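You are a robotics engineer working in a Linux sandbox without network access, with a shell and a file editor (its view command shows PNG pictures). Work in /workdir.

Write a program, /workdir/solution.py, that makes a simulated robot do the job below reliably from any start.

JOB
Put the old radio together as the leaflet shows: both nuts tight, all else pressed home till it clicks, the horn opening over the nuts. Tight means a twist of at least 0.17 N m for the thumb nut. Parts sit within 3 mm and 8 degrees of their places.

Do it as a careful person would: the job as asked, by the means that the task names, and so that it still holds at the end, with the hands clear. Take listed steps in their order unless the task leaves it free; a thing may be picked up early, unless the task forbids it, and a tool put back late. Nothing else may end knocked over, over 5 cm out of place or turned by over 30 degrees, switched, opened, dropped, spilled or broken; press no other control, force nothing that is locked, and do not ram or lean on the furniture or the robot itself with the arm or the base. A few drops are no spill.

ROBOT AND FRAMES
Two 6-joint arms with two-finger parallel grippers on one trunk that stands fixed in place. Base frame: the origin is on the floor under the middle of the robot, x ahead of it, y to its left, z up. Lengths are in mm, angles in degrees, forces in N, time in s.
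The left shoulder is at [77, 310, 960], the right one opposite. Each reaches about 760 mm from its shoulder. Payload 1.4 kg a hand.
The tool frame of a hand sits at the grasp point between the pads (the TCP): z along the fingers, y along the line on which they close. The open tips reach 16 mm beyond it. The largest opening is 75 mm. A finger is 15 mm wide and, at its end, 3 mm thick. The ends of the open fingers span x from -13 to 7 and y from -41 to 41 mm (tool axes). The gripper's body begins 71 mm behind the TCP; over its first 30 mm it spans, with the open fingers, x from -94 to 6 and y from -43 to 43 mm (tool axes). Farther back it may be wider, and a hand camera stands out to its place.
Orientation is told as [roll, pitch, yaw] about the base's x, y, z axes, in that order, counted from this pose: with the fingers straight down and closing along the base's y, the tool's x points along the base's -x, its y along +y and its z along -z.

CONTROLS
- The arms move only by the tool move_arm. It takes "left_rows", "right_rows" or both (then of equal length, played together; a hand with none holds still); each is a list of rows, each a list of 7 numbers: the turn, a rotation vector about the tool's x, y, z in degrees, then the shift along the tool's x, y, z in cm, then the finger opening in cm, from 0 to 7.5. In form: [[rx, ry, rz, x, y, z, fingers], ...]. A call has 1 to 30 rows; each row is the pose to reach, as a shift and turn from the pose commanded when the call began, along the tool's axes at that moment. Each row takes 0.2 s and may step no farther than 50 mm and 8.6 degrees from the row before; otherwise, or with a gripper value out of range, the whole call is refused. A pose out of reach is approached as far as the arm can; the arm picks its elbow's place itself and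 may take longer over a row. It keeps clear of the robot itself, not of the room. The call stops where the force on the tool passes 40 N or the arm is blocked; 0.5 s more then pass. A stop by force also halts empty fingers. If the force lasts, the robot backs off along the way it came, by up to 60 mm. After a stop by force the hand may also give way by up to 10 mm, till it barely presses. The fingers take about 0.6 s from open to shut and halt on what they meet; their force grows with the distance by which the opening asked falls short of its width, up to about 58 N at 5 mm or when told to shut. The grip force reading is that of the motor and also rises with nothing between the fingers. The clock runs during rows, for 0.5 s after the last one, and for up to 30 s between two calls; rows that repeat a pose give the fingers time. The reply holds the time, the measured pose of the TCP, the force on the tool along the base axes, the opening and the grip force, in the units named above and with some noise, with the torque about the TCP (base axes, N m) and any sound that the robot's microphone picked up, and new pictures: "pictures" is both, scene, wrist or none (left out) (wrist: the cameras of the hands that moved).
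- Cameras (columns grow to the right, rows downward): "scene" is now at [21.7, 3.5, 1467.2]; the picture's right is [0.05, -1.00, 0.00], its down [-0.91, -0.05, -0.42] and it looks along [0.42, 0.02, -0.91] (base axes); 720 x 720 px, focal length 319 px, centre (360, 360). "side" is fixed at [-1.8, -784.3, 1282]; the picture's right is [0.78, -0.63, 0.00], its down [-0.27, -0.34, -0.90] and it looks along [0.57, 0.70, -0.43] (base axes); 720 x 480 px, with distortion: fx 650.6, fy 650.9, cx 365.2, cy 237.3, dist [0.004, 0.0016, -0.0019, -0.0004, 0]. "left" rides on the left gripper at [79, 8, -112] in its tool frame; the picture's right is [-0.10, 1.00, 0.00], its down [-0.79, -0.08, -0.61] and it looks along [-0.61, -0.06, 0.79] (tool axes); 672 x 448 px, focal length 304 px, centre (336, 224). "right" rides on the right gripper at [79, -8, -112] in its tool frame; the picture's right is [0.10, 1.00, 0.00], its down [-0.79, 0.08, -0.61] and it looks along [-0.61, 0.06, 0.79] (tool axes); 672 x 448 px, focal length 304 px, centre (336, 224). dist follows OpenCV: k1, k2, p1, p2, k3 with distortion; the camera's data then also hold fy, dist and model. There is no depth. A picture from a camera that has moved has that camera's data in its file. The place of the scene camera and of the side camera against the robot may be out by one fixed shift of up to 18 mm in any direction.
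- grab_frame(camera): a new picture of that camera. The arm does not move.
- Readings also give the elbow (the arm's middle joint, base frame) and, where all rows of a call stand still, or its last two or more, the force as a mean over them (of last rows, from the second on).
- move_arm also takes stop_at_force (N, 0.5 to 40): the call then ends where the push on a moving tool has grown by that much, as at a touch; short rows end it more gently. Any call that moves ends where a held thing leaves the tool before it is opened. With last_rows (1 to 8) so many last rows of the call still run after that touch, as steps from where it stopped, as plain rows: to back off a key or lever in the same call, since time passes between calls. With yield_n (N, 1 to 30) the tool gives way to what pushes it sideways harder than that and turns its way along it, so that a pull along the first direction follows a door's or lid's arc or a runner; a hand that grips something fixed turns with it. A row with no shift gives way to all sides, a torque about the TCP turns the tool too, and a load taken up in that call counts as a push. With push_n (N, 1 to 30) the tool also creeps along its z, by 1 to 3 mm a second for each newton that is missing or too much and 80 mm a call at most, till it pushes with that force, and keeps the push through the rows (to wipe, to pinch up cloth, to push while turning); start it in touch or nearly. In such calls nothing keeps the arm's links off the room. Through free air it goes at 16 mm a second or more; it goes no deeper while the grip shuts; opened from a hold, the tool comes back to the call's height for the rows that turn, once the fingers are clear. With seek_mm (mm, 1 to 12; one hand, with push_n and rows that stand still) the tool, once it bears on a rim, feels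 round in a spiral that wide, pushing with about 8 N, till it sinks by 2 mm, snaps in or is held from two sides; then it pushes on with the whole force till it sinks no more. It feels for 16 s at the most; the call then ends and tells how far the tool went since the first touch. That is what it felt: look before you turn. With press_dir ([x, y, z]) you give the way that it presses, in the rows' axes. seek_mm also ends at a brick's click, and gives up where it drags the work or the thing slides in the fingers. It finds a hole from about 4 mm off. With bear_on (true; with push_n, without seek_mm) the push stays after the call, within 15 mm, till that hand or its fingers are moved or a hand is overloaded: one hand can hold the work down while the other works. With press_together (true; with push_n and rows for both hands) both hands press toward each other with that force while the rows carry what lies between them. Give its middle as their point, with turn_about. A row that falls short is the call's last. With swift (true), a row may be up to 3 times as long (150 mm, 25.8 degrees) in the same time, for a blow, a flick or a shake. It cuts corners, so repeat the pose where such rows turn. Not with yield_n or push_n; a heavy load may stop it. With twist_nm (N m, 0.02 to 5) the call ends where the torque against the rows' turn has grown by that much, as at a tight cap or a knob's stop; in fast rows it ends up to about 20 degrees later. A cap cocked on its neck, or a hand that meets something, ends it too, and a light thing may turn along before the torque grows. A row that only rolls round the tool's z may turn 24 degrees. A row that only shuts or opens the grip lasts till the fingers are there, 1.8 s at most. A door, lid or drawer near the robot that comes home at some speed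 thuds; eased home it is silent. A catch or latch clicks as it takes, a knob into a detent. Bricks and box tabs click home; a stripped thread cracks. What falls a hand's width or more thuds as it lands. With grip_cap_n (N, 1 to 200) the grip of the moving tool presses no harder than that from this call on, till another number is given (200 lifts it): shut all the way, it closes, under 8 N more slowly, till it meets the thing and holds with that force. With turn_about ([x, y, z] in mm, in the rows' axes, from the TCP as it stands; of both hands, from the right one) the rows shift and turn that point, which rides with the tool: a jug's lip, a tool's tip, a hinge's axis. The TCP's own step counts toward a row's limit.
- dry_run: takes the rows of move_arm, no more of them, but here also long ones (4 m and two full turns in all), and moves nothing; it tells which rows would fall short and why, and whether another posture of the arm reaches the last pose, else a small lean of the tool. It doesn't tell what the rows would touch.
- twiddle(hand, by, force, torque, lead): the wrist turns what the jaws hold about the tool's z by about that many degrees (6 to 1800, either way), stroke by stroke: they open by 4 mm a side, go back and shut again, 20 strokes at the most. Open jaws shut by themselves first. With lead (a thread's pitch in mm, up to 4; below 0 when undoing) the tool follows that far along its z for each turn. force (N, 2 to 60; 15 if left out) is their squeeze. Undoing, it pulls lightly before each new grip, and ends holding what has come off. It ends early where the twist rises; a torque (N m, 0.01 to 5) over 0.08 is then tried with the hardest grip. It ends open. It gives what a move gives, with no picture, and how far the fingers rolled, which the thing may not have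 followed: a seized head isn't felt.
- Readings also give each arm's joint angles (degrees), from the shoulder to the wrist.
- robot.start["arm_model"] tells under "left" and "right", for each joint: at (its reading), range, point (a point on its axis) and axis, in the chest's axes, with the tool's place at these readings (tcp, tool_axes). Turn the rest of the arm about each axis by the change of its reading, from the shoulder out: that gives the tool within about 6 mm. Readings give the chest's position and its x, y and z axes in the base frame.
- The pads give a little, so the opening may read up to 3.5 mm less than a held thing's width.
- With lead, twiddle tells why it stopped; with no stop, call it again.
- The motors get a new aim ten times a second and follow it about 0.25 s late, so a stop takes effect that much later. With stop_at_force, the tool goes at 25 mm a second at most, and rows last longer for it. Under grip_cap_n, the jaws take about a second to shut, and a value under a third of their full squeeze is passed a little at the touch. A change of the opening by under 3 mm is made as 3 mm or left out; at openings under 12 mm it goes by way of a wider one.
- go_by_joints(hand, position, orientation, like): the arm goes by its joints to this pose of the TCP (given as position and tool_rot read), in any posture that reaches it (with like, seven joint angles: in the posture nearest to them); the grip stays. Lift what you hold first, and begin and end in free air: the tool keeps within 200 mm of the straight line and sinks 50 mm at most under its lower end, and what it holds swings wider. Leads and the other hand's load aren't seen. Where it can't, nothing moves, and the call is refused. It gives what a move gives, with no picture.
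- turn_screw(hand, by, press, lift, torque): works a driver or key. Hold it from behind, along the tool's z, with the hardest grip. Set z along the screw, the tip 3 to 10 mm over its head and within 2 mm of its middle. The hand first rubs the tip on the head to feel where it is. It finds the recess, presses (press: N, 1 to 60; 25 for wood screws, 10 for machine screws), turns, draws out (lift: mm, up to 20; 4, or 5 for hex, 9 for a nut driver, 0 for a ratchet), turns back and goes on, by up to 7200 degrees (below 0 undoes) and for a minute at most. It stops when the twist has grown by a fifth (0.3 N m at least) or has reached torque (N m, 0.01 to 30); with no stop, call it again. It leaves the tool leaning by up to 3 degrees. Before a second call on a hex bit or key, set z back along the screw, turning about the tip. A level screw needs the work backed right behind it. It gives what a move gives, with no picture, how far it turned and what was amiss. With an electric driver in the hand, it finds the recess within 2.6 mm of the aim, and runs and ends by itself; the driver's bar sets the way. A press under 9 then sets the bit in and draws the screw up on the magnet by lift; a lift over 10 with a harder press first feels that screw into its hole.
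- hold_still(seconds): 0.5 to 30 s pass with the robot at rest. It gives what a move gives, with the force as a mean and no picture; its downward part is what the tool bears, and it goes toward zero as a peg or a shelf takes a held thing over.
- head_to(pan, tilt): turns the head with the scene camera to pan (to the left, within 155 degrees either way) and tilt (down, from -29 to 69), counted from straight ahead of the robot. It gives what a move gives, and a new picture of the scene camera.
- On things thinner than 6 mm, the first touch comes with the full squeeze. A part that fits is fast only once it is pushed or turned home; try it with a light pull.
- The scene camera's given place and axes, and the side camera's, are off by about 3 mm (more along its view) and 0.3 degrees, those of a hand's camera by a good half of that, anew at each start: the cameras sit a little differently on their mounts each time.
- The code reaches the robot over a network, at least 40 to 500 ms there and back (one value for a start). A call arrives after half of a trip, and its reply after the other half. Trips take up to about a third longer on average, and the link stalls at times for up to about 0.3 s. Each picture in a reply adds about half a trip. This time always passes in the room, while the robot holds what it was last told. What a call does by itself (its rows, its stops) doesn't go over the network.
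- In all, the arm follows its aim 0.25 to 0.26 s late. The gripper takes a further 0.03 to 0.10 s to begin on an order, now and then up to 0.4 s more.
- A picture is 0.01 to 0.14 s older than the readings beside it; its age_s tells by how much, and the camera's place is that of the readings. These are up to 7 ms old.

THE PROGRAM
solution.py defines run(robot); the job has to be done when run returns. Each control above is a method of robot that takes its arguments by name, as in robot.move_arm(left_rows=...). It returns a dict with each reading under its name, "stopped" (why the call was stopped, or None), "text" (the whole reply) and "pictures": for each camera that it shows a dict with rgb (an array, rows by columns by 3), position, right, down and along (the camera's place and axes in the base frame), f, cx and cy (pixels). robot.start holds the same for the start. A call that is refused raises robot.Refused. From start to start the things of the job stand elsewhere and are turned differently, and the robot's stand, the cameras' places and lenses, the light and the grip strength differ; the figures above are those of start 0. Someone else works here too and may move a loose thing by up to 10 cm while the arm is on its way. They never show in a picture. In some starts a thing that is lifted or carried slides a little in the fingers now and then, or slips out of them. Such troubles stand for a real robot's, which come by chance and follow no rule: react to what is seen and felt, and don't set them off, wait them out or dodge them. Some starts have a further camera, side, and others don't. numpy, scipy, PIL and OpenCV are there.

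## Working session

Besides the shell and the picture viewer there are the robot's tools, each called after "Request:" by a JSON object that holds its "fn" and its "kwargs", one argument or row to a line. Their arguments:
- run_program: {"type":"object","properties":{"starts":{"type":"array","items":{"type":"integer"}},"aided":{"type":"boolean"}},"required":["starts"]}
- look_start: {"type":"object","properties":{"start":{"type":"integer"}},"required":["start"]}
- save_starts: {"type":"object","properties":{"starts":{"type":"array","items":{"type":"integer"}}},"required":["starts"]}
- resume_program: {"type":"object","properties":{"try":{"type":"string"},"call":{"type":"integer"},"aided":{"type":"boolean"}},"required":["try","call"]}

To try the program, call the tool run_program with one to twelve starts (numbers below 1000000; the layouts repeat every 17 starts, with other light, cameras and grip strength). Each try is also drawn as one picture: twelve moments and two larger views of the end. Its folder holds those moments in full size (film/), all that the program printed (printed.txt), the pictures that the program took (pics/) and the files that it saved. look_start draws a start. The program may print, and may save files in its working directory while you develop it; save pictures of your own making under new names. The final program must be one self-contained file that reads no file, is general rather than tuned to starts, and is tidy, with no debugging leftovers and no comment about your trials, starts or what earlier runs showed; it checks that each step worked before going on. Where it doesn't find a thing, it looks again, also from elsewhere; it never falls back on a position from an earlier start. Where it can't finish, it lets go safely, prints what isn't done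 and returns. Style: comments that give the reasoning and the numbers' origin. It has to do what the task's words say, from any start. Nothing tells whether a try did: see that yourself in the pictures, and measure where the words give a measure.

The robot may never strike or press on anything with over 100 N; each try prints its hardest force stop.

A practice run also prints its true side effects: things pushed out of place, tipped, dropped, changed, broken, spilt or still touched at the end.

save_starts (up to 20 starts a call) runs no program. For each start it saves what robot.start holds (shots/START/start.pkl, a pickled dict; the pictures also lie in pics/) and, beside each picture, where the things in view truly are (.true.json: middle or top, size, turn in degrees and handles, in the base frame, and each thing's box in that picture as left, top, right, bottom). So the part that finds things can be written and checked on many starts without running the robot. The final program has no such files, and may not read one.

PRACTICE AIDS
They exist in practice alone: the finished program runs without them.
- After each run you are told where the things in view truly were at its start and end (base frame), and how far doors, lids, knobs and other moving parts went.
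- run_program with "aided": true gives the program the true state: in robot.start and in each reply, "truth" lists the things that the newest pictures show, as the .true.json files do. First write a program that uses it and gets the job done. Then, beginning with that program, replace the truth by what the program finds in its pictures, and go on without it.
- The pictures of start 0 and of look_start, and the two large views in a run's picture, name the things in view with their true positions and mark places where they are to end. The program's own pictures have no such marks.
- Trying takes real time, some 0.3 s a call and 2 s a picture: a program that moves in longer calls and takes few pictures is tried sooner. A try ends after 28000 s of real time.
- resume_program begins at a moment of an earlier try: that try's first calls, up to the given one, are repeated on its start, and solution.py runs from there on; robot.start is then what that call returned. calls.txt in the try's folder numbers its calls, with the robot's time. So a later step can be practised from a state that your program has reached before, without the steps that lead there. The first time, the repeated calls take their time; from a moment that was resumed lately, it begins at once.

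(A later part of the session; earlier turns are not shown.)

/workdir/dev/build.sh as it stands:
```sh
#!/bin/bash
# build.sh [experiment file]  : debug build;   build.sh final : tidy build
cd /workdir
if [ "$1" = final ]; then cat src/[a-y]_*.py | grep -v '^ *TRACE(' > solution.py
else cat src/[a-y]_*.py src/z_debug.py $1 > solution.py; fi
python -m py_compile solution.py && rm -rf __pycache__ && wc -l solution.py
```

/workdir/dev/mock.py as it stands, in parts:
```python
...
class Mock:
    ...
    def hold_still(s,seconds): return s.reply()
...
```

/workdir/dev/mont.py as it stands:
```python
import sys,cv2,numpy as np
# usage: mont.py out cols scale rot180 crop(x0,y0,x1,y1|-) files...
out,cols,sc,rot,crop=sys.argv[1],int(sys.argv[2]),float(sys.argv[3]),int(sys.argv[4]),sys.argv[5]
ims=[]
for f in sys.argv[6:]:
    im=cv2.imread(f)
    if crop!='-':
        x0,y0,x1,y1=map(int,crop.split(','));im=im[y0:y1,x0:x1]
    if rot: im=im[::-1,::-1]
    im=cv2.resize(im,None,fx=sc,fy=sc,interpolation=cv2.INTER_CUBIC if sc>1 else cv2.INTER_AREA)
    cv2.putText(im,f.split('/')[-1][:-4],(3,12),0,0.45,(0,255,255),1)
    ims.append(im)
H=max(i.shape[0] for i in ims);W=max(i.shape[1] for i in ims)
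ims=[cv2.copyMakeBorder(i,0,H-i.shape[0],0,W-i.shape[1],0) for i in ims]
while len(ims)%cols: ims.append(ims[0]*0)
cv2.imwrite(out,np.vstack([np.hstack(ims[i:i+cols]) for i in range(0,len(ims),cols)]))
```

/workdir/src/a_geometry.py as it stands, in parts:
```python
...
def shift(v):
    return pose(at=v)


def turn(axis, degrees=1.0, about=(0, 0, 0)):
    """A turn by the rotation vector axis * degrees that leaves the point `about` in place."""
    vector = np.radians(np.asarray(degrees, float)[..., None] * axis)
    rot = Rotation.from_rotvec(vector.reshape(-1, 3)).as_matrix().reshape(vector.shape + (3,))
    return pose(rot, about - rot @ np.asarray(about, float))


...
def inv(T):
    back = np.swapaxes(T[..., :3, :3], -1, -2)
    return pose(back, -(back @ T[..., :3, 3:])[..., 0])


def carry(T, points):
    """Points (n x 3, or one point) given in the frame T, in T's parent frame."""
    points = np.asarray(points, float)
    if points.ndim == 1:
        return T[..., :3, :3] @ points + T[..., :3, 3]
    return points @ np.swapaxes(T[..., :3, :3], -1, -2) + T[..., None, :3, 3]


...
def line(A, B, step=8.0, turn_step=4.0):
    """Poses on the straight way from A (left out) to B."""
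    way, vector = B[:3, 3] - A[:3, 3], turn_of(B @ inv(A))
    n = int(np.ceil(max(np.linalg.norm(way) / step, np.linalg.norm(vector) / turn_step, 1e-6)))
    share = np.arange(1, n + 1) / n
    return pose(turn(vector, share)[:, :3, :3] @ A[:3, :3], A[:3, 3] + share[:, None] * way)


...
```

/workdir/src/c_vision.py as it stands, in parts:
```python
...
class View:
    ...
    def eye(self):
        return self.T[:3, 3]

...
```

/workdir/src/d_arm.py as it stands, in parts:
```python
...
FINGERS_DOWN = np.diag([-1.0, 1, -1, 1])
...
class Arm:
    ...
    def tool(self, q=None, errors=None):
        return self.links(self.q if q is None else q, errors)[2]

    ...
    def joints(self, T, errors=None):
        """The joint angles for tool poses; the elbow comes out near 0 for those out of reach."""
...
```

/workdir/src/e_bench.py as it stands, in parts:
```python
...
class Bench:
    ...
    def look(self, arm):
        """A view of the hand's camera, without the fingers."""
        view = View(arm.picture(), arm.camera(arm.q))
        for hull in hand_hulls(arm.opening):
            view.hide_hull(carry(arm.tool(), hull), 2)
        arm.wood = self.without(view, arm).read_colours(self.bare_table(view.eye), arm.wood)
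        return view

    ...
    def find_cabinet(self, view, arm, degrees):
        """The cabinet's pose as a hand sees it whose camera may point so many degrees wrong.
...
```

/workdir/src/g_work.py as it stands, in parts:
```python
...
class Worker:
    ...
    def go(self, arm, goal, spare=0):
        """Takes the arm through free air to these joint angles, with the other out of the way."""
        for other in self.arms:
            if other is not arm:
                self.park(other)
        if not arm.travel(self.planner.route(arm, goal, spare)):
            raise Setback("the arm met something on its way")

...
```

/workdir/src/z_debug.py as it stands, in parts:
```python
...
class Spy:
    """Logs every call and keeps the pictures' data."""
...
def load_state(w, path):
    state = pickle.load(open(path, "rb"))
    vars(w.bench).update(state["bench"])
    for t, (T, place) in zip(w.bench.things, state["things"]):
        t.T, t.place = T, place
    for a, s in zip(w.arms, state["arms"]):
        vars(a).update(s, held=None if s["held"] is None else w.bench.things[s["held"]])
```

View /workdir/v/a.png

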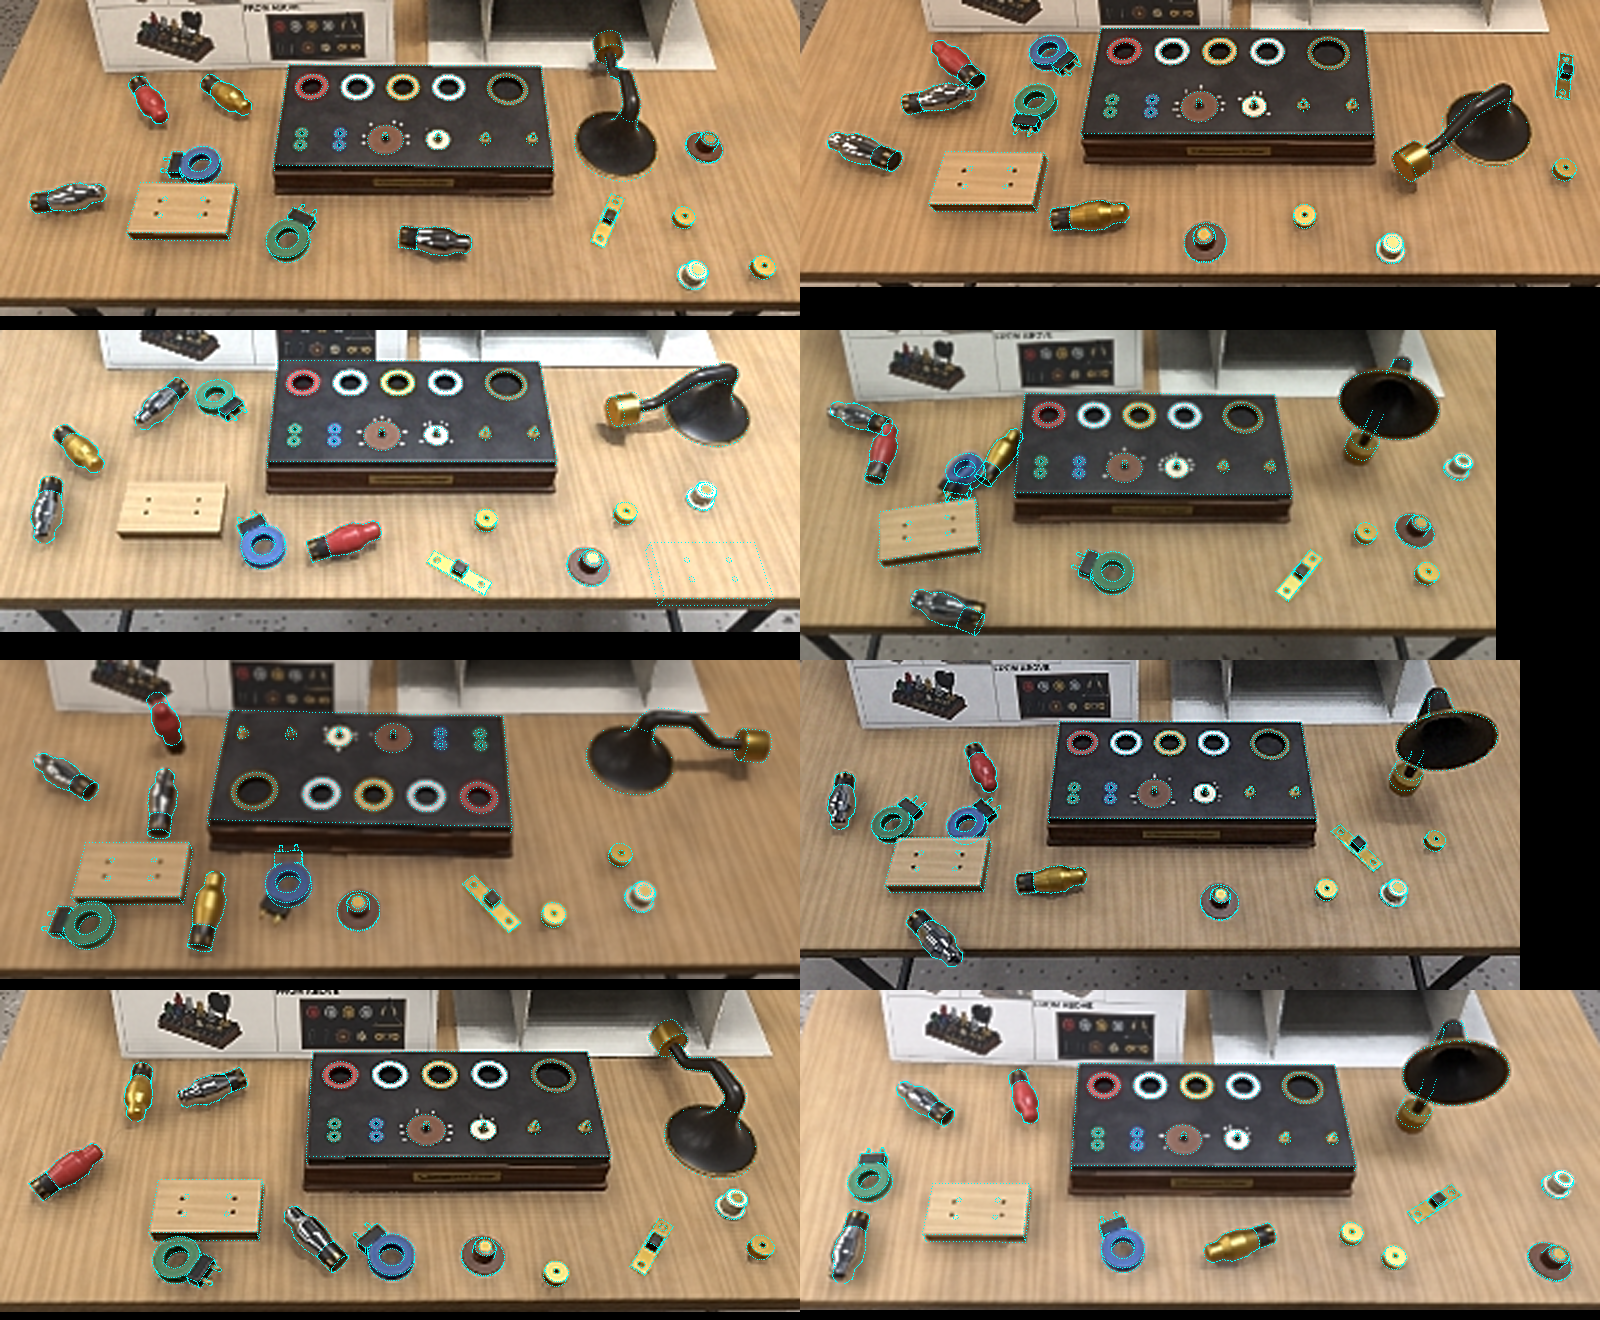

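```bash
cd /workdir && python dev/mont.py v/a.png 3 2.2 0 290,130,470,260 runs/010_start5/film/0[6-9]*.png runs/010_start5/film/1*.png; sed -n 60,75p runs/010_start5/calls.txt | cut -c1-200
```

```text
60 117.4 s move_arm
61 120.1 s move_arm
62 122.8 s move_arm
63 125.5 s move_arm
64 125.7 s grab_frame
65 127.8 s move_arm
66 129.7 s move_arm
67 129.8 s grab_frame
68 136.2 s move_arm
69 136.4 s grab_frame
70 140.4 s move_arm
```

View /workdir/v/a.png

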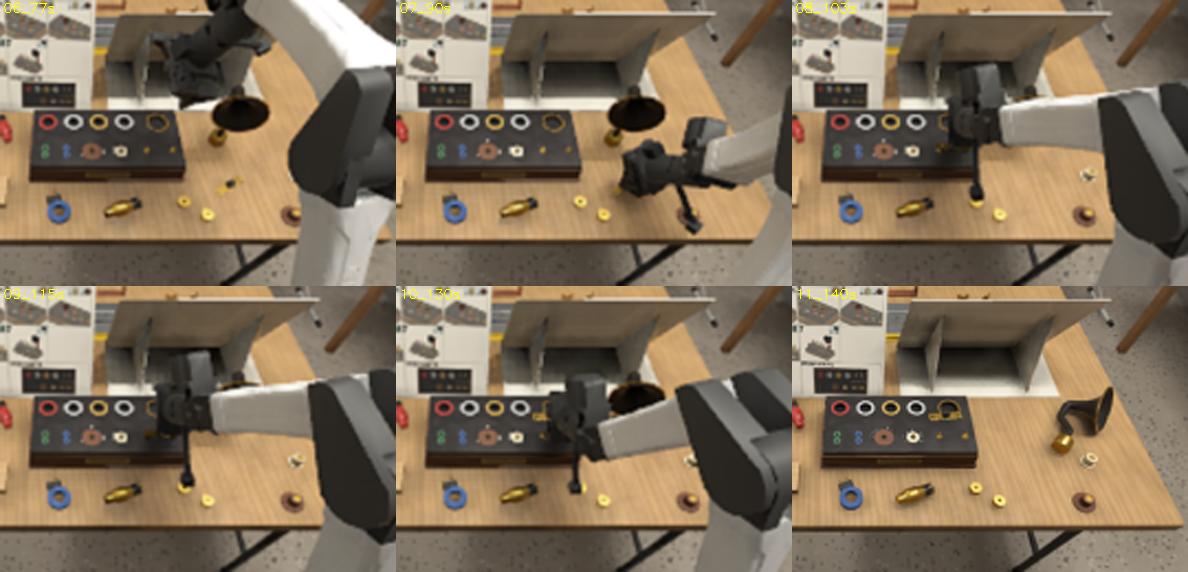

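```bash
cd /workdir && awk '/^=== (6[3-9]|70) /{p=1} /^=== 71/{p=0} p' runs/010_start5/replies.txt | grep -v '^left\|chest\|^head' | cut -c1-220; ls runs/010_start5/pics | tail; 
```

```text
=== 63 move_arm {'right_rows': 10, 'push_n': 30, 'press_dir': [0.74, -0.02, 0.67]}
t: 125.5
right_position: [536.9, -200.8, 813.9]
right_tool_rot: [2.9, -54.8, -1.0]
right_ft_force: [-7.1, -1.8, 26.4]
right_mean force: [-6.73, -0.96, 23.9]
right_wrist_torque: [-0.35, 0.12, -0.04]
right_finger_gap: 15.0
right_grasp_force: 49.5
right_joint angles: [14.1, 31.7, 0.0, 123.0, -29.0, 99.4, 8.7]
right_elbow: [214.2, -261.0, 1185.2]
right joints allow a turn about the tool's z of: [110.0, -130.0]
=== 64 grab_frame {'camera': 'right'}
taken
=== 65 move_arm {'right_rows': 3}
t: 127.8
right_position: [539.4, -199.4, 813.3]
right_tool_rot: [3.9, -55.4, -1.7]
right_ft_force: [-0.4, -0.4, 16.4]
right_mean force: [-1.3, -0.04, 18.74]
right_wrist_torque: [-0.28, -0.14, -0.02]
right_finger_gap: 22.9
right_grasp_force: 0.0
right_joint angles: [14.1, 32.3, 0.0, 122.9, -30.1, 99.2, 9.1]
right_elbow: [216.0, -261.0, 1183.1]
right joints allow a turn about the tool's z of: [110.0, -130.0]
=== 66 move_arm {'right_rows': 6}
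t: 129.7
right_position: [500.5, -203.6, 816.5]
right_tool_rot: [2.7, -50.0, -0.5]
right_ft_force: [2.3, -0.4, 9.8]
right_wrist_torque: [-0.18, -0.15, -0.01]
right_finger_gap: 23.0
right_grasp_force: 0.1
right_joint angles: [14.7, 25.6, 0.0, 128.0, -23.1, 98.9, 9.8]
right_elbow: [190.1, -266.1, 1198.0]
right joints allow a turn about the tool's z of: [110.0, -130.0]
=== 67 grab_frame {'camera': 'right'}
taken
=== 68 move_arm {'right_rows': 25}
t: 136.2
right_position: [311.5, -532.4, 805.6]
right_tool_rot: [-10.0, 33.4, -126.2]
right_ft_force: [-0.2, 0.8, 2.2]
right_wrist_torque: [-0.06, 0.02, 0.02]
right_finger_gap: 39.0
right_grasp_force: 0.1
right_joint angles: [-60.4, 51.3, 0.0, 86.2, 67.4, 64.9, 57.2]
right_elbow: [172.2, -496.1, 1125.0]
right joints allow a turn about the tool's z of: [60.0, -180.0]
=== 69 grab_frame {'camera': 'right'}
taken
=== 70 move_arm {'right_rows': 14}
t: 140.4
right_position: [213.2, -515.8, 1040.8]
right_tool_rot: [0.0, -8.8, -55.5]
right_ft_force: [-1.5, -1.4, -0.7]
right_wrist_torque: [0.0, -0.05, -0.05]
right_finger_gap: 39.0
right_grasp_force: 0.0
right_joint angles: [-54.7, 1.4, 0.0, 88.3, 81.4, 90.2, 0.8]
right_elbow: [75.0, -322.1, 1224.0]
right joints allow a turn about the tool's z of: [120.0, -120.0]
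064_right.json
064_right.png
070_right.json
070_right.png
081_right.json
081_right.png
085_right.json
085_right.png
087_right.json
087_right.png
```

```bash
cd /workdir && cat > dev/x2.py <<'E'


def run(robot):
    w = Worker(Spy(robot))
    load_state(w, "/workdir/runs/010_start8/state_ready.pkl")
    b, arm = w.bench, w.arms[1]
    zero = np.zeros(15)
    log = []
    cmd = [arm.q + arm.lead]
    send0 = arm.send

    def send(moves, **o):
        cmd[0] = arm.joints(arm.tool(cmd[0], zero) @ moves[-1], zero)
        return send0(moves, **o)
    arm.send = send

    def note(tag):
        r = arm.reply
        log.append(dict(tag=tag, t=r["t"], cmd=cmd[0].copy(), q=arm.q, raw=r["right_joint angles"], F=r["right_ft_force"], M=r["right_wrist_torque"], Fm=r.get("right_mean force"), pos=r["right_position"], stopped=r.get("stopped")))
        pickle.dump(log, open("sysid.pkl", "wb"))

    def to(qs, tag):
        qs = np.atleast_2d(qs)
        T = arm.tool(np.vstack([cmd[0], qs]), zero)
        arm.send(inv(T[0]) @ T[1:])
        note(tag)

    def hold(s, tag):
        arm.reply = w.robot.hold_still(seconds=s)
        note(tag)

    arm.gap = 0
    rng = np.random.default_rng(0)
    for n, (yaw, tilt, lean, y) in enumerate([(10, -45, 0, -60), (50, -25, 10, 20)]):
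        T = turn(Z, yaw) @ turn(Y, tilt) @ turn(X, lean) @ FINGERS_DOWN
        T[:3, 3] = carry(b.cabinet, (-5, y, 0)) - carry(T, (3, 0, 16))
        w.go(arm, arm.joints(shift(40 * Z) @ T))
        note("arrive")
        for s in (0.5, 1, 2):
            hold(s, "hold")
        q0 = cmd[0].copy()
        if n == 0:
            for d in [.15, .3, .45, .6, .9, .75, .6, .45, .3, .15, 0, -.3]:
                to(q0 + d * np.array([1, -1, -1, 1, 1, 1]), "step")
            hold(2, "hold")
        for k in range(4):
            aim = q0 + rng.normal(0, .3, 6)
            to([aim + a * np.array([.3, 1, -1, 1, 1, 1]) for a in (.7, -.6, .5, -.4, .3, -.2, 0)], "dither")
            hold(1, "hold")
        for k in range(4):
            aim = q0 + rng.normal(0, .3, 6)
            to([aim + a * np.array([.4, -1, -1, 1, 1, 1]) for a in (.8, .8, .4, .1, 0)], "oneway")
            hold(1, "hold")
        qs = arm.joints(line(arm.tool(), T, 8))
        to(qs, "touch")
        qc = qs[-1]
        tip = lambda q: carry(arm.tool(q), (3, 0, 16))
        J = np.array([(tip(qc + .01 * e) - tip(qc)) / .01 for e in np.eye(6)])      # mm per degree
        K = np.array([80, 80, 80, 20, 10, 10.])
        per_newton = np.degrees(np.degrees(J @ -Z) / 1000 / K)
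        for f in (0, 3, 6, 10, 15, 20, 26, 15, 6, 0, -4):
            to([qc + f * per_newton] * 3, "press %d" % f)
            if f in (0, 10, 20, 26):
                view = b.look(arm)
                cab, found, _ = b.find_cabinet(view, arm, 1.5)
                log[-1]["cam"] = b.cabinet @ inv(cab) @ view.T
                log[-1]["found"] = found
        to(arm.joints(line(T, shift(40 * Z) @ T, 10)), "lift")
    pickle.dump(log, open("sysid.pkl", "wb"))
E
dev/build.sh dev/x2.py; sed -n 28,36p runs/010_start8/calls.txt; grep STATE runs/010_start8/log.txt; grep creep runs/010_start8/log.txt | head -40
```

```text
1738 solution.py
28 70.9 s grab_frame
29 74.6 s move_arm
30 74.8 s grab_frame
31 77.1 s move_arm
32 77.4 s grab_frame
33 83.0 s move_arm
34 83.3 s grab_frame
35 88.9 s move_arm
36 89.2 s grab_frame
 146.8 STATE ready call 34
 205.2 STATE lined0 call 53
 321.1 STATE lined3 call 83
 435.9 STATE lined4 call 114
 565.2 STATE lined5 call 150
 664.4 STATE lined9 call 179
  32.2    creep [-0.6, 0.86, -0.11] [0.05, 0.14, -0.15] lead [0.03, 0.18, -0.2, 0.22, -0.28, -0.13]
  41.0    creep [0.74, 0.49, 0.38] [0.07, 0.17, -0.08] lead [0.03, -0.18, 0.16, -0.22, 0.28, 0.22]
  48.8    creep [1.05, 0.59, -0.5] [0.01, 0.11, -0.12] lead [0.03, -0.18, 0.2, -0.22, -0.28, 0.22]
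  55.9    creep [1.03, -0.47, -0.32] [-0.01, -0.01, -0.2] lead [0.03, 0.08, -0.2, -0.17, 0.28, -0.18]
  61.9    creep [1.34, 0.02, -0.57] [-0.01, -0.02, -0.14] lead [-0.03, 0.18, -0.2, 0.22, -0.22, -0.22]
  73.3    creep [-0.29, 0.97, 0.53] [0.06, 0.16, -0.09] lead [0.03, -0.18, 0.01, -0.08, -0.28, -0.15]
  79.8    creep [-1.21, 0.38, -0.24] [0.04, 0.11, -0.15] lead [0.03, 0.01, 0.1, 0.04, -0.28, -0.22]
  93.7    creep [1.0, 0.29, -0.11] [0.1, 0.04, -0.02] lead [0.01, 0.18, -0.08, -0.22, 0.28, 0.22]
 105.3    creep [0.07, 0.87, 0.74] [-0.01, 0.11, -0.0] lead [0.03, -0.13, -0.2, 0.22, -0.28, -0.22]
 113.4    creep [-0.5, 0.98, 0.55] [-0.02, 0.06, 0.02] lead [-0.03, 0.18, -0.09, 0.22, 0.28, -0.22]
 121.2    creep [-0.98, 0.62, -0.28] [-0.03, 0.03, -0.07] lead [0.02, -0.09, 0.2, -0.22, -0.28, -0.04]
 126.2    creep [-0.65, 0.83, 0.07] [0.01, 0.07, -0.04] lead [-0.03, -0.12, -0.13, -0.22, 0.27, 0.22]
 132.8    creep [-0.61, 0.6, 1.05] [0.03, 0.07, 0.02] lead [-0.03, -0.11, 0.08, -0.22, 0.28, -0.14]
 137.3    creep [-0.7, 0.84, 0.73] [-0.02, 0.08, 0.03] lead [0.03, 0.18, -0.2, 0.22, -0.15, 0.22]
 146.3    creep [1.2, 0.1, 0.13] [0.11, -0.01, -0.09] lead [0.03, -0.18, 0.2, -0.22, -0.12, 0.22]
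 155.2    creep [-0.15, 0.87, 0.34] [-0.0, 0.12, -0.02] lead [-0.02, -0.12, 0.2, -0.22, 0.28, -0.22]
 161.6    creep [-0.55, 1.08, 0.27] [0.02, 0.1, 0.01] lead [-0.02, 0.03, -0.2, 0.14, -0.2, 0.02]
 184.6    creep [0.88, 0.96, 0.03] [0.04, 0.12, -0.03] lead [-0.0, -0.02, 0.2, -0.06, -0.1, 0.21]
 194.6    creep [0.98, 0.4, -0.01] [0.06, 0.07, -0.07] lead [0.03, -0.18, 0.15, -0.16, 0.01, -0.07]
 236.3    creep [1.13, 1.17, 0.05] [0.07, 0.04, -0.05] lead [0.0, 0.0, 0.0, 0.0, 0.0, 0.0]
 248.7    creep [0.9, 0.68, 0.04] [0.03, -0.0, -0.08] lead [0.03, -0.18, 0.13, -0.06, -0.02, 0.11]
 256.8    creep [0.71, 0.14, -0.75] [-0.02, 0.07, -0.08] lead [0.02, 0.12, 0.2, -0.22, -0.18, 0.14]
 262.4    creep [0.8, 0.11, -1.01] [-0.01, 0.01, -0.09] lead [-0.03, 0.18, 0.07, -0.22, 0.28, -0.17]
 287.0    creep [0.51, 0.82, 0.55] [0.02, 0.06, 0.0] lead [0.0, 0.18, -0.2, 0.21, 0.28, -0.22]
 302.3    creep [0.28, 0.69, 0.81] [0.09, 0.04, -0.02] lead [0.03, 0.05, -0.2, 0.22, -0.23, 0.22]
 317.7    creep [0.2, 0.67, 0.69] [0.03, 0.11, 0.03] lead [-0.01, -0.18, 0.2, -0.22, -0.28, 0.19]
 350.1    creep [0.32, 1.02, 0.39] [0.07, 0.07, -0.03] lead [0.0, 0.0, 0.0, 0.0, 0.0, 0.0]
 359.6    creep [0.57, 0.73, 0.59] [0.11, 0.04, -0.01] lead [-0.02, -0.18, 0.18, 0.22, 0.24, -0.07]
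 366.3    creep [1.12, 0.8, 0.17] [0.06, 0.09, 0.01] lead [-0.03, 0.18, -0.0, -0.22, -0.13, 0.22]
 373.5    creep [1.02, 0.53, 0.29] [0.08, 0.04, -0.04] lead [0.03, 0.18, 0.2, -0.22, 0.08, -0.22]
 390.7    creep [0.54, 0.45, 0.39] [0.04, 0.05, -0.03] lead [0.03, 0.18, 0.2, -0.22, -0.28, 0.09]
 405.3    creep [0.39, 0.64, 0.28] [0.02, 0.09, 0.01] lead [-0.02, -0.09, 0.2, -0.22, 0.07, 0.22]
 420.1    creep [0.32, 0.94, 0.53] [0.09, 0.1, -0.01] lead [-0.03, -0.08, -0.2, 0.12, 0.15, -0.22]
 462.5    creep [1.03, 0.88, 0.47] [0.05, 0.05, -0.03] lead [0.0, 0.0, 0.0, 0.0, 0.0, 0.0]
 472.6    creep [0.52, 0.71, 0.44] [0.08, 0.05, 0.0] lead [-0.0, -0.18, 0.15, 0.12, -0.28, 0.15]
 487.4    creep [0.57, 0.97, -0.67] [0.07, -0.03, -0.17] lead [-0.03, 0.09, 0.2, -0.08, 0.28, 0.22]
 494.5    creep [0.92, 1.01, -0.72] [0.03, 0.03, -0.12] lead [-0.03, 0.17, -0.01, -0.06, 0.28, -0.08]
 519.9    creep [0.78, 0.57, 0.61] [0.06, 0.18, -0.03] lead [-0.03, -0.01, 0.2, -0.22, -0.25, -0.22]
 532.9    creep [0.84, 0.49, 0.9] [0.04, 0.09, -0.09] lead [0.02, -0.18, 0.2, 0.19, 0.28, 0.22]
 549.8    creep [0.86, 0.37, 0.66] [0.03, 0.15, -0.05] lead [0.01, -0.12, 0.15, -0.19, -0.22, -0.04]
```

Request:
{"fn": "resume_program", "kwargs": {
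  "try": "010_start8",
  "call": 34,
  "aided": true
}}

```text
start 8: the program crashed; ended at 153 s after 46 calls; force stops 0; side effects: vr case is still touched; picture: runs/011_start8/film.png
truly, at the start (base frame, mm): radio cabinet middle [535.0, 10.0, 779.0], turned -90.0 degrees; brass link middle [373.0, 14.0, 749.0], turned -174.0 degrees; thumb nut middle [449.0, -330.0, 748.0], turned -177.0 degrees; thumb nut middle [363.0, -156.0, 748.0], turned -176.0 degrees; radio knob middle [352.0, -363.0, 751.0], turned 16.0 degrees; radio knob middle [412.0, -158.0, 751.0], turned 87.0 degrees; radio valve middle [424.0, 437.0, 757.0], turned 133.0 degrees; radio valve middle [395.0, -73.0, 757.0], turned -71.0 degrees; radio valve middle [360.0, 121.0, 757.0], turned -69.0 degrees; radio valve middle [571.0, 430.0, 757.0], turned 7.0 degrees; tuning coil middle [573.0, 311.0, 748.0], turned -90.0 degrees; tuning coil middle [340.0, 267.0, 748.0], turned 82.0 degrees; speaker horn middle [560.0, -384.0, 789.0], turned 158.0 degrees; coil holder middle [420.0, 295.0, 750.0], turned -90.0 degrees; radio leaflet middle [759.0, 261.0, 873.0], turned -90.0 degrees
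truly, at the end (base frame, mm): radio cabinet middle [535.0, 10.0, 779.0], turned -90.0 degrees; brass link middle [373.0, 14.0, 749.0], turned -174.0 degrees; thumb nut middle [449.0, -330.0, 748.0], turned -177.0 degrees; thumb nut middle [363.0, -156.0, 748.0], turned -176.0 degrees; radio knob middle [352.0, -363.0, 751.0], turned 16.0 degrees; radio knob middle [412.0, -158.0, 751.0], turned 87.0 degrees; radio valve middle [424.0, 437.0, 757.0], turned 133.0 degrees; radio valve middle [395.0, -73.0, 757.0], turned -71.0 degrees; radio valve middle [360.0, 121.0, 757.0], turned -69.0 degrees; radio valve middle [571.0, 430.0, 757.0], turned 7.0 degrees; tuning coil middle [573.0, 311.0, 748.0], turned -90.0 degrees; tuning coil middle [340.0, 267.0, 748.0], turned 82.0 degrees; speaker horn middle [560.0, -384.0, 789.0], turned 158.0 degrees; latch leaflet middle [759.0, -220.0, 873.0], turned 90.0 degrees; radio leaflet middle [759.0, 261.0, 873.0], turned -90.0 degrees; coil holder middle [420.0, 295.0, 750.0], turned -90.0 degrees
Traceback (most recent call last):
  File "solution.py", line 1731, in run
    to([qc + f * per_newton] * 3, "press %d" % f)
    ~~^^^^^^^^^^^^^^^^^^^^^^^^^^^^^^^^^^^^^^^^^^^
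  File "solution.py", line 1694, in to
    arm.send(inv(T[0]) @ T[1:])
    ~~~~~~~~^^^^^^^^^^^^^^^^^^^
  File "solution.py", line 1683, in send
    return send0(moves, **o)
  File "solution.py", line 821, in send
    self.reply = self.robot.move_arm(**{self.name + "_rows": rows.tolist()}, **options)
                 ~~~~~~~~~~~~~~~~~~~^^^^^^^^^^^^^^^^^^^^^^^^^^^^^^^^^^^^^^^^^^^^^^^^^^^
  File "solution.py", line 1646, in call
    r = self.last = getattr(self.robot, name)(**kw)
                    ~~~~~~~~~~~~~~~~~~~~~~~~~^^^^^^
Refused: row 1 steps farther than a row can; nothing moved
```

```bash
cd /workdir && python - <<'E'
import pickle,numpy as np
np.set_printoptions(precision=2,suppress=True,linewidth=220,floatmode='fixed',sign=' ')
L=pickle.load(open('runs/011_start8/sysid.pkl','rb'))
for e in L:
    print('%-9s %6.1f'%(e['tag'],e['t']),'cmd-q',e['cmd']-e['q'],'F',np.array(e['Fm'] or e['F']),'M',np.array(e['M']),np.array(e['pos']),e['stopped'] or '')
print(L[0]['q'],L[0]['raw'])
E
sed -n 1,40p runs/011_start8/replies.txt
```

```text
arrive      86.9 cmd-q [ 0.18 -0.05 -0.43 -0.35 -0.35 -0.03] F [ 4.00  2.80 -1.10] M [ 0.02  0.06  0.03] [524.00 -61.80 845.60] 
hold        88.2 cmd-q [ 0.18 -0.05 -0.43 -0.35 -0.35 -0.03] F [ 3.87  2.18 -1.02] M [-0.02  0.05 -0.01] [524.00 -61.80 845.60] 
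hold        90.0 cmd-q [ 0.17 -0.04 -0.46 -0.34 -0.34 -0.04] F [ 3.83  1.90 -0.66] M [ 0.02  0.05 -0.04] [523.90 -61.80 845.60] 
hold        92.7 cmd-q [ 0.17 -0.03 -0.45 -0.36 -0.34 -0.04] F [ 3.21  1.64 -0.75] M [ 0.04  0.06 -0.01] [523.90 -61.80 845.70] 
step        93.7 cmd-q [ 0.02 -0.19 -0.28 -0.14 -0.02  0.13] F [-2.90 -1.80 -1.30] M [ 0.05 -0.03  0.04] [524.60 -58.80 847.70] 
step        94.7 cmd-q [ 0.15 -0.28 -0.13 -0.20  0.01  0.14] F [ 1.80  0.10 -2.30] M [-0.02 -0.06  0.00] [525.20 -57.70 849.50] 
step        95.7 cmd-q [ 0.10 -0.01 -0.48  0.05  0.15  0.15] F [ 6.20  3.30 -0.60] M [-0.05  0.03  0.02] [524.40 -55.90 852.20] 
step        96.7 cmd-q [ 0.14 -0.17 -0.33  0.05  0.18  0.18] F [-0.60  0.10 -2.90] M [ 0.02 -0.06  0.02] [524.70 -54.00 853.60] 
step        97.6 cmd-q [ 0.09 -0.03 -0.38 -0.03  0.18  0.30] F [ 5.40  2.00 -1.90] M [-0.06 -0.01 -0.04] [523.50 -49.90 858.10] 
step        98.6 cmd-q [ 0.04  0.02 -0.29 -0.22  0.01  0.17] F [ 2.30  2.00  0.30] M [ 0.00  0.04 -0.02] [523.30 -51.00 856.70] 
step        99.6 cmd-q [ 0.07  0.18 -0.33 -0.19 -0.13  0.01] F [ 0.60  1.40  0.90] M [ 0.01  0.00 -0.04] [523.80 -52.70 856.00] 
step       100.6 cmd-q [-0.04  0.15 -0.16 -0.35 -0.08 -0.01] F [-4.10 -1.50  0.50] M [-0.01 -0.01 -0.02] [524.00 -53.80 854.60] 
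step       101.5 cmd-q [-0.03  0.24 -0.31 -0.26 -0.20  0.08] F [-6.40 -3.40  0.60] M [ 0.07 -0.06  0.00] [524.00 -55.80 852.80] 
step       102.6 cmd-q [ 0.02  0.32 -0.43 -0.19 -0.31  0.05] F [ 2.10  2.10  0.50] M [ 0.01  0.05 -0.04] [524.20 -58.00 851.00] 
step       103.5 cmd-q [-0.07  0.11 -0.07 -0.45  0.04 -0.12] F [-0.70 -0.60  1.70] M [ 0.03  0.04 -0.02] [525.10 -59.80 849.10] 
step       104.5 cmd-q [ 0.08  0.34 -0.47 -0.20 -0.23  0.02] F [ 0.30  1.50  1.40] M [-0.02  0.09 -0.01] [525.30 -64.80 845.50] 
hold       107.3 cmd-q [ 0.09  0.35 -0.56 -0.11 -0.24  0.03] F [ 0.13  0.61  1.47] M [ 0.01  0.03 -0.03] [525.20 -65.00 845.20] 
dither     109.5 cmd-q [ 0.02  0.11 -0.14 -0.29  0.17  0.08] F [ 1.40  0.80 -0.20] M [ 0.02 -0.02  0.00] [524.90 -61.50 848.30] 
hold       111.2 cmd-q [ 0.02  0.11 -0.18 -0.24  0.18  0.07] F [ 0.08 -0.12  0.30] M [ 0.01 -0.02  0.01] [524.80 -61.50 848.10] 
dither     113.4 cmd-q [ 0.05  0.08 -0.33 -0.02  0.18  0.01] F [ 1.10  0.30 -0.60] M [ 0.00 -0.01  0.01] [526.10 -57.40 847.80] 
hold       115.2 cmd-q [ 0.05  0.08 -0.33 -0.02  0.18  0.01] F [ 0.69  0.46 -0.05] M [ 0.00  0.03 -0.02] [526.10 -57.40 847.80] 
dither     117.4 cmd-q [ 0.03 -0.04 -0.26 -0.07  0.06  0.10] F [-2.40 -0.90 -2.00] M [ 0.04 -0.05  0.00] [531.30 -65.40 850.80] 
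hold       119.2 cmd-q [ 0.02 -0.02 -0.30  0.05  0.09  0.12] F [-1.64 -0.96 -0.87] M [ 0.01 -0.03  0.00] [531.50 -65.30 851.00] 
dither     121.3 cmd-q [-0.03 -0.06 -0.19 -0.35  0.21  0.01] F [ 0.40  0.00 -1.20] M [ 0.00  0.00 -0.02] [523.00 -61.40 844.00] 
hold       123.1 cmd-q [-0.03 -0.08 -0.13 -0.39  0.22  0.01] F [ 0.02 -0.30 -0.78] M [ 0.03  0.01  0.02] [523.10 -61.30 844.10] 
oneway     124.9 cmd-q [ 0.13  0.28 -0.31 -0.41 -0.47 -0.07] F [ 0.20  0.90  2.10] M [ 0.00  0.08 -0.04] [525.50 -57.50 850.70] 
hold       126.6 cmd-q [ 0.13  0.29 -0.38 -0.35 -0.48 -0.07] F [ 0.12  0.29  1.60] M [ 0.00  0.08  0.00] [525.40 -57.60 850.50] 
oneway     128.4 cmd-q [ 0.04  0.11 -0.06 -0.42 -0.21 -0.01] F [ 0.30  1.00  2.60] M [ 0.00  0.08 -0.03] [526.40 -62.30 849.60] 
hold       130.2 cmd-q [ 0.01  0.12 -0.16 -0.34 -0.19 -0.03] F [-0.25  0.01  1.66] M [ 0.02  0.06 -0.01] [526.10 -62.20 849.30] 
oneway     132.0 cmd-q [-0.03  0.32 -0.51 -0.17 -0.22 -0.01] F [ 0.20  1.20  1.50] M [ 0.01  0.06 -0.02] [522.80 -63.70 847.00] 
hold       133.8 cmd-q [-0.05  0.25 -0.38 -0.36 -0.14 -0.06] F [ 0.06  0.51  1.95] M [ 0.03  0.04  0.01] [522.70 -63.80 846.80] 
oneway     135.5 cmd-q [ 0.00  0.27 -0.48 -0.06 -0.36 -0.25] F [-0.60  0.00  1.60] M [ 0.05  0.02  0.00] [521.70 -54.90 846.20] 
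hold       137.3 cmd-q [-0.00  0.28 -0.52 -0.03 -0.36 -0.25] F [-0.23 -0.02  1.65] M [-0.01  0.06  0.02] [521.60 -54.90 846.10] 
touch      139.1 cmd-q [ 0.08  0.35 -0.48 -0.09 -0.36  0.16] F [ 0.50  0.60  2.80] M [-0.02  0.05  0.00] [524.40 -59.90 808.70] 
press 0    140.4 cmd-q [ 0.08  0.36 -0.55  0.07 -0.33  0.19] F [-0.73  0.39  2.93] M [ 0.01  0.07  0.00] [524.60 -59.90 808.70] 
press 3    142.8 cmd-q [ 0.04  0.75  0.02  3.78  0.61  0.17] F [-3.30 -1.13 10.75] M [ 0.05 -0.05  0.02] [530.20 -57.80 806.40] 
press 6    144.2 cmd-q [-0.00  1.06  0.36  8.02  1.17  0.17] F [ 0.00 -0.10 13.99] M [ 0.09 -0.15  0.05] [535.50 -54.70 803.30] 
press 10   145.6 cmd-q [-0.02  1.51  0.74 13.20  2.03  0.12] F [  0.08   0.03  19.46] M [ 0.13 -0.29  0.06] [540.70 -52.40 798.20] 
press 15   147.8 cmd-q [-0.01  2.08  1.31 18.42  2.79  0.07] F [-0.19 -0.41 27.23] M [ 0.17 -0.44  0.07] [543.40 -51.10 789.70] 
press 20   149.2 cmd-q [ 0.11  3.26  1.74 29.31  3.93 -0.85] F [  1.46   1.26  36.78] M [ 0.08 -0.10 -0.05] [563.20 -41.40 801.50] stopped in row 3 (right hand): the arm was blocked (hand on something outside); the commanded pose is now the measured one
press 26   151.5 cmd-q [ 0.29  3.11  5.11 32.12  5.48 -0.55] F [-5.65 -3.36 18.36] M [ 0.13 -0.10  0.00] [569.40 -42.40 791.10] 
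[ 30.62  37.42  92.46  11.98 -15.19  16.70] [30.6, 37.4, 0.0, 92.5, 11.9, 105.2, 16.7]
=== 1 move_arm {'right_rows': 11}
t: 86.9
left_position: [210.1, 514.1, 1038.2]
left_tool_rot: [-0.2, -9.7, 55.2]
left_ft_force: [-0.2, 1.2, 0.9]
left_wrist_torque: [-0.01, -0.04, -0.03]
left_finger_gap: 74.9
left_grasp_force: 0.1
left_joint angles: [-55.1, -0.3, 0.0, 90.6, 79.9, 89.8, 0.1]
left_elbow: [70.8, 314.9, 1224.1]
right_position: [524.0, -61.8, 845.6]
right_tool_rot: [-1.5, -40.6, 9.2]
right_ft_force: [4.0, 2.8, -1.1]
right_wrist_torque: [0.02, 0.06, 0.03]
right_finger_gap: 0.0
right_grasp_force: 38.6
right_joint angles: [30.6, 37.4, 0.0, 92.5, 11.9, 105.2, 16.7]
right_elbow: [215.0, -208.0, 1170.0]
right joints allow a turn about the tool's z of: [100.0, -140.0]
chest position: [-0.1, 0.1, 959.9]
chest axes: [[1.0, 0.0, 0.0], [0.0, 1.0, 0.0], [0.0, 0.0, 1.0]]
head pan, tilt: [0.0, 55.9]
=== 2 hold_still {'seconds': 0.5}
t: 88.2
left_position: [210.1, 514.1, 1038.2]
left_tool_rot: [-0.2, -9.7, 55.2]
left_ft_force: [-0.1, 0.7, 0.6]
left_mean force: [0.52, 0.47, -0.08]
left_wrist_torque: [-0.01, -0.06, 0.0]
left_finger_gap: 74.9
left_grasp_force: 0.1
left_joint angles: [-55.1, -0.3, 0.0, 90.6, 79.9, 89.8, 0.1]
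left_elbow: [70.8, 314.9, 1224.1]
right_position: [524.0, -61.8, 845.6]
right_tool_rot: [-1.5, -40.6, 9.2]
right_ft_force: [4.1, 1.8, -0.9]
right_mean force: [3.87, 2.18, -1.02]
right_wrist_torque: [-0.02, 0.05, -0.01]
right_finger_gap: 0.0
right_grasp_force: 39.6
```

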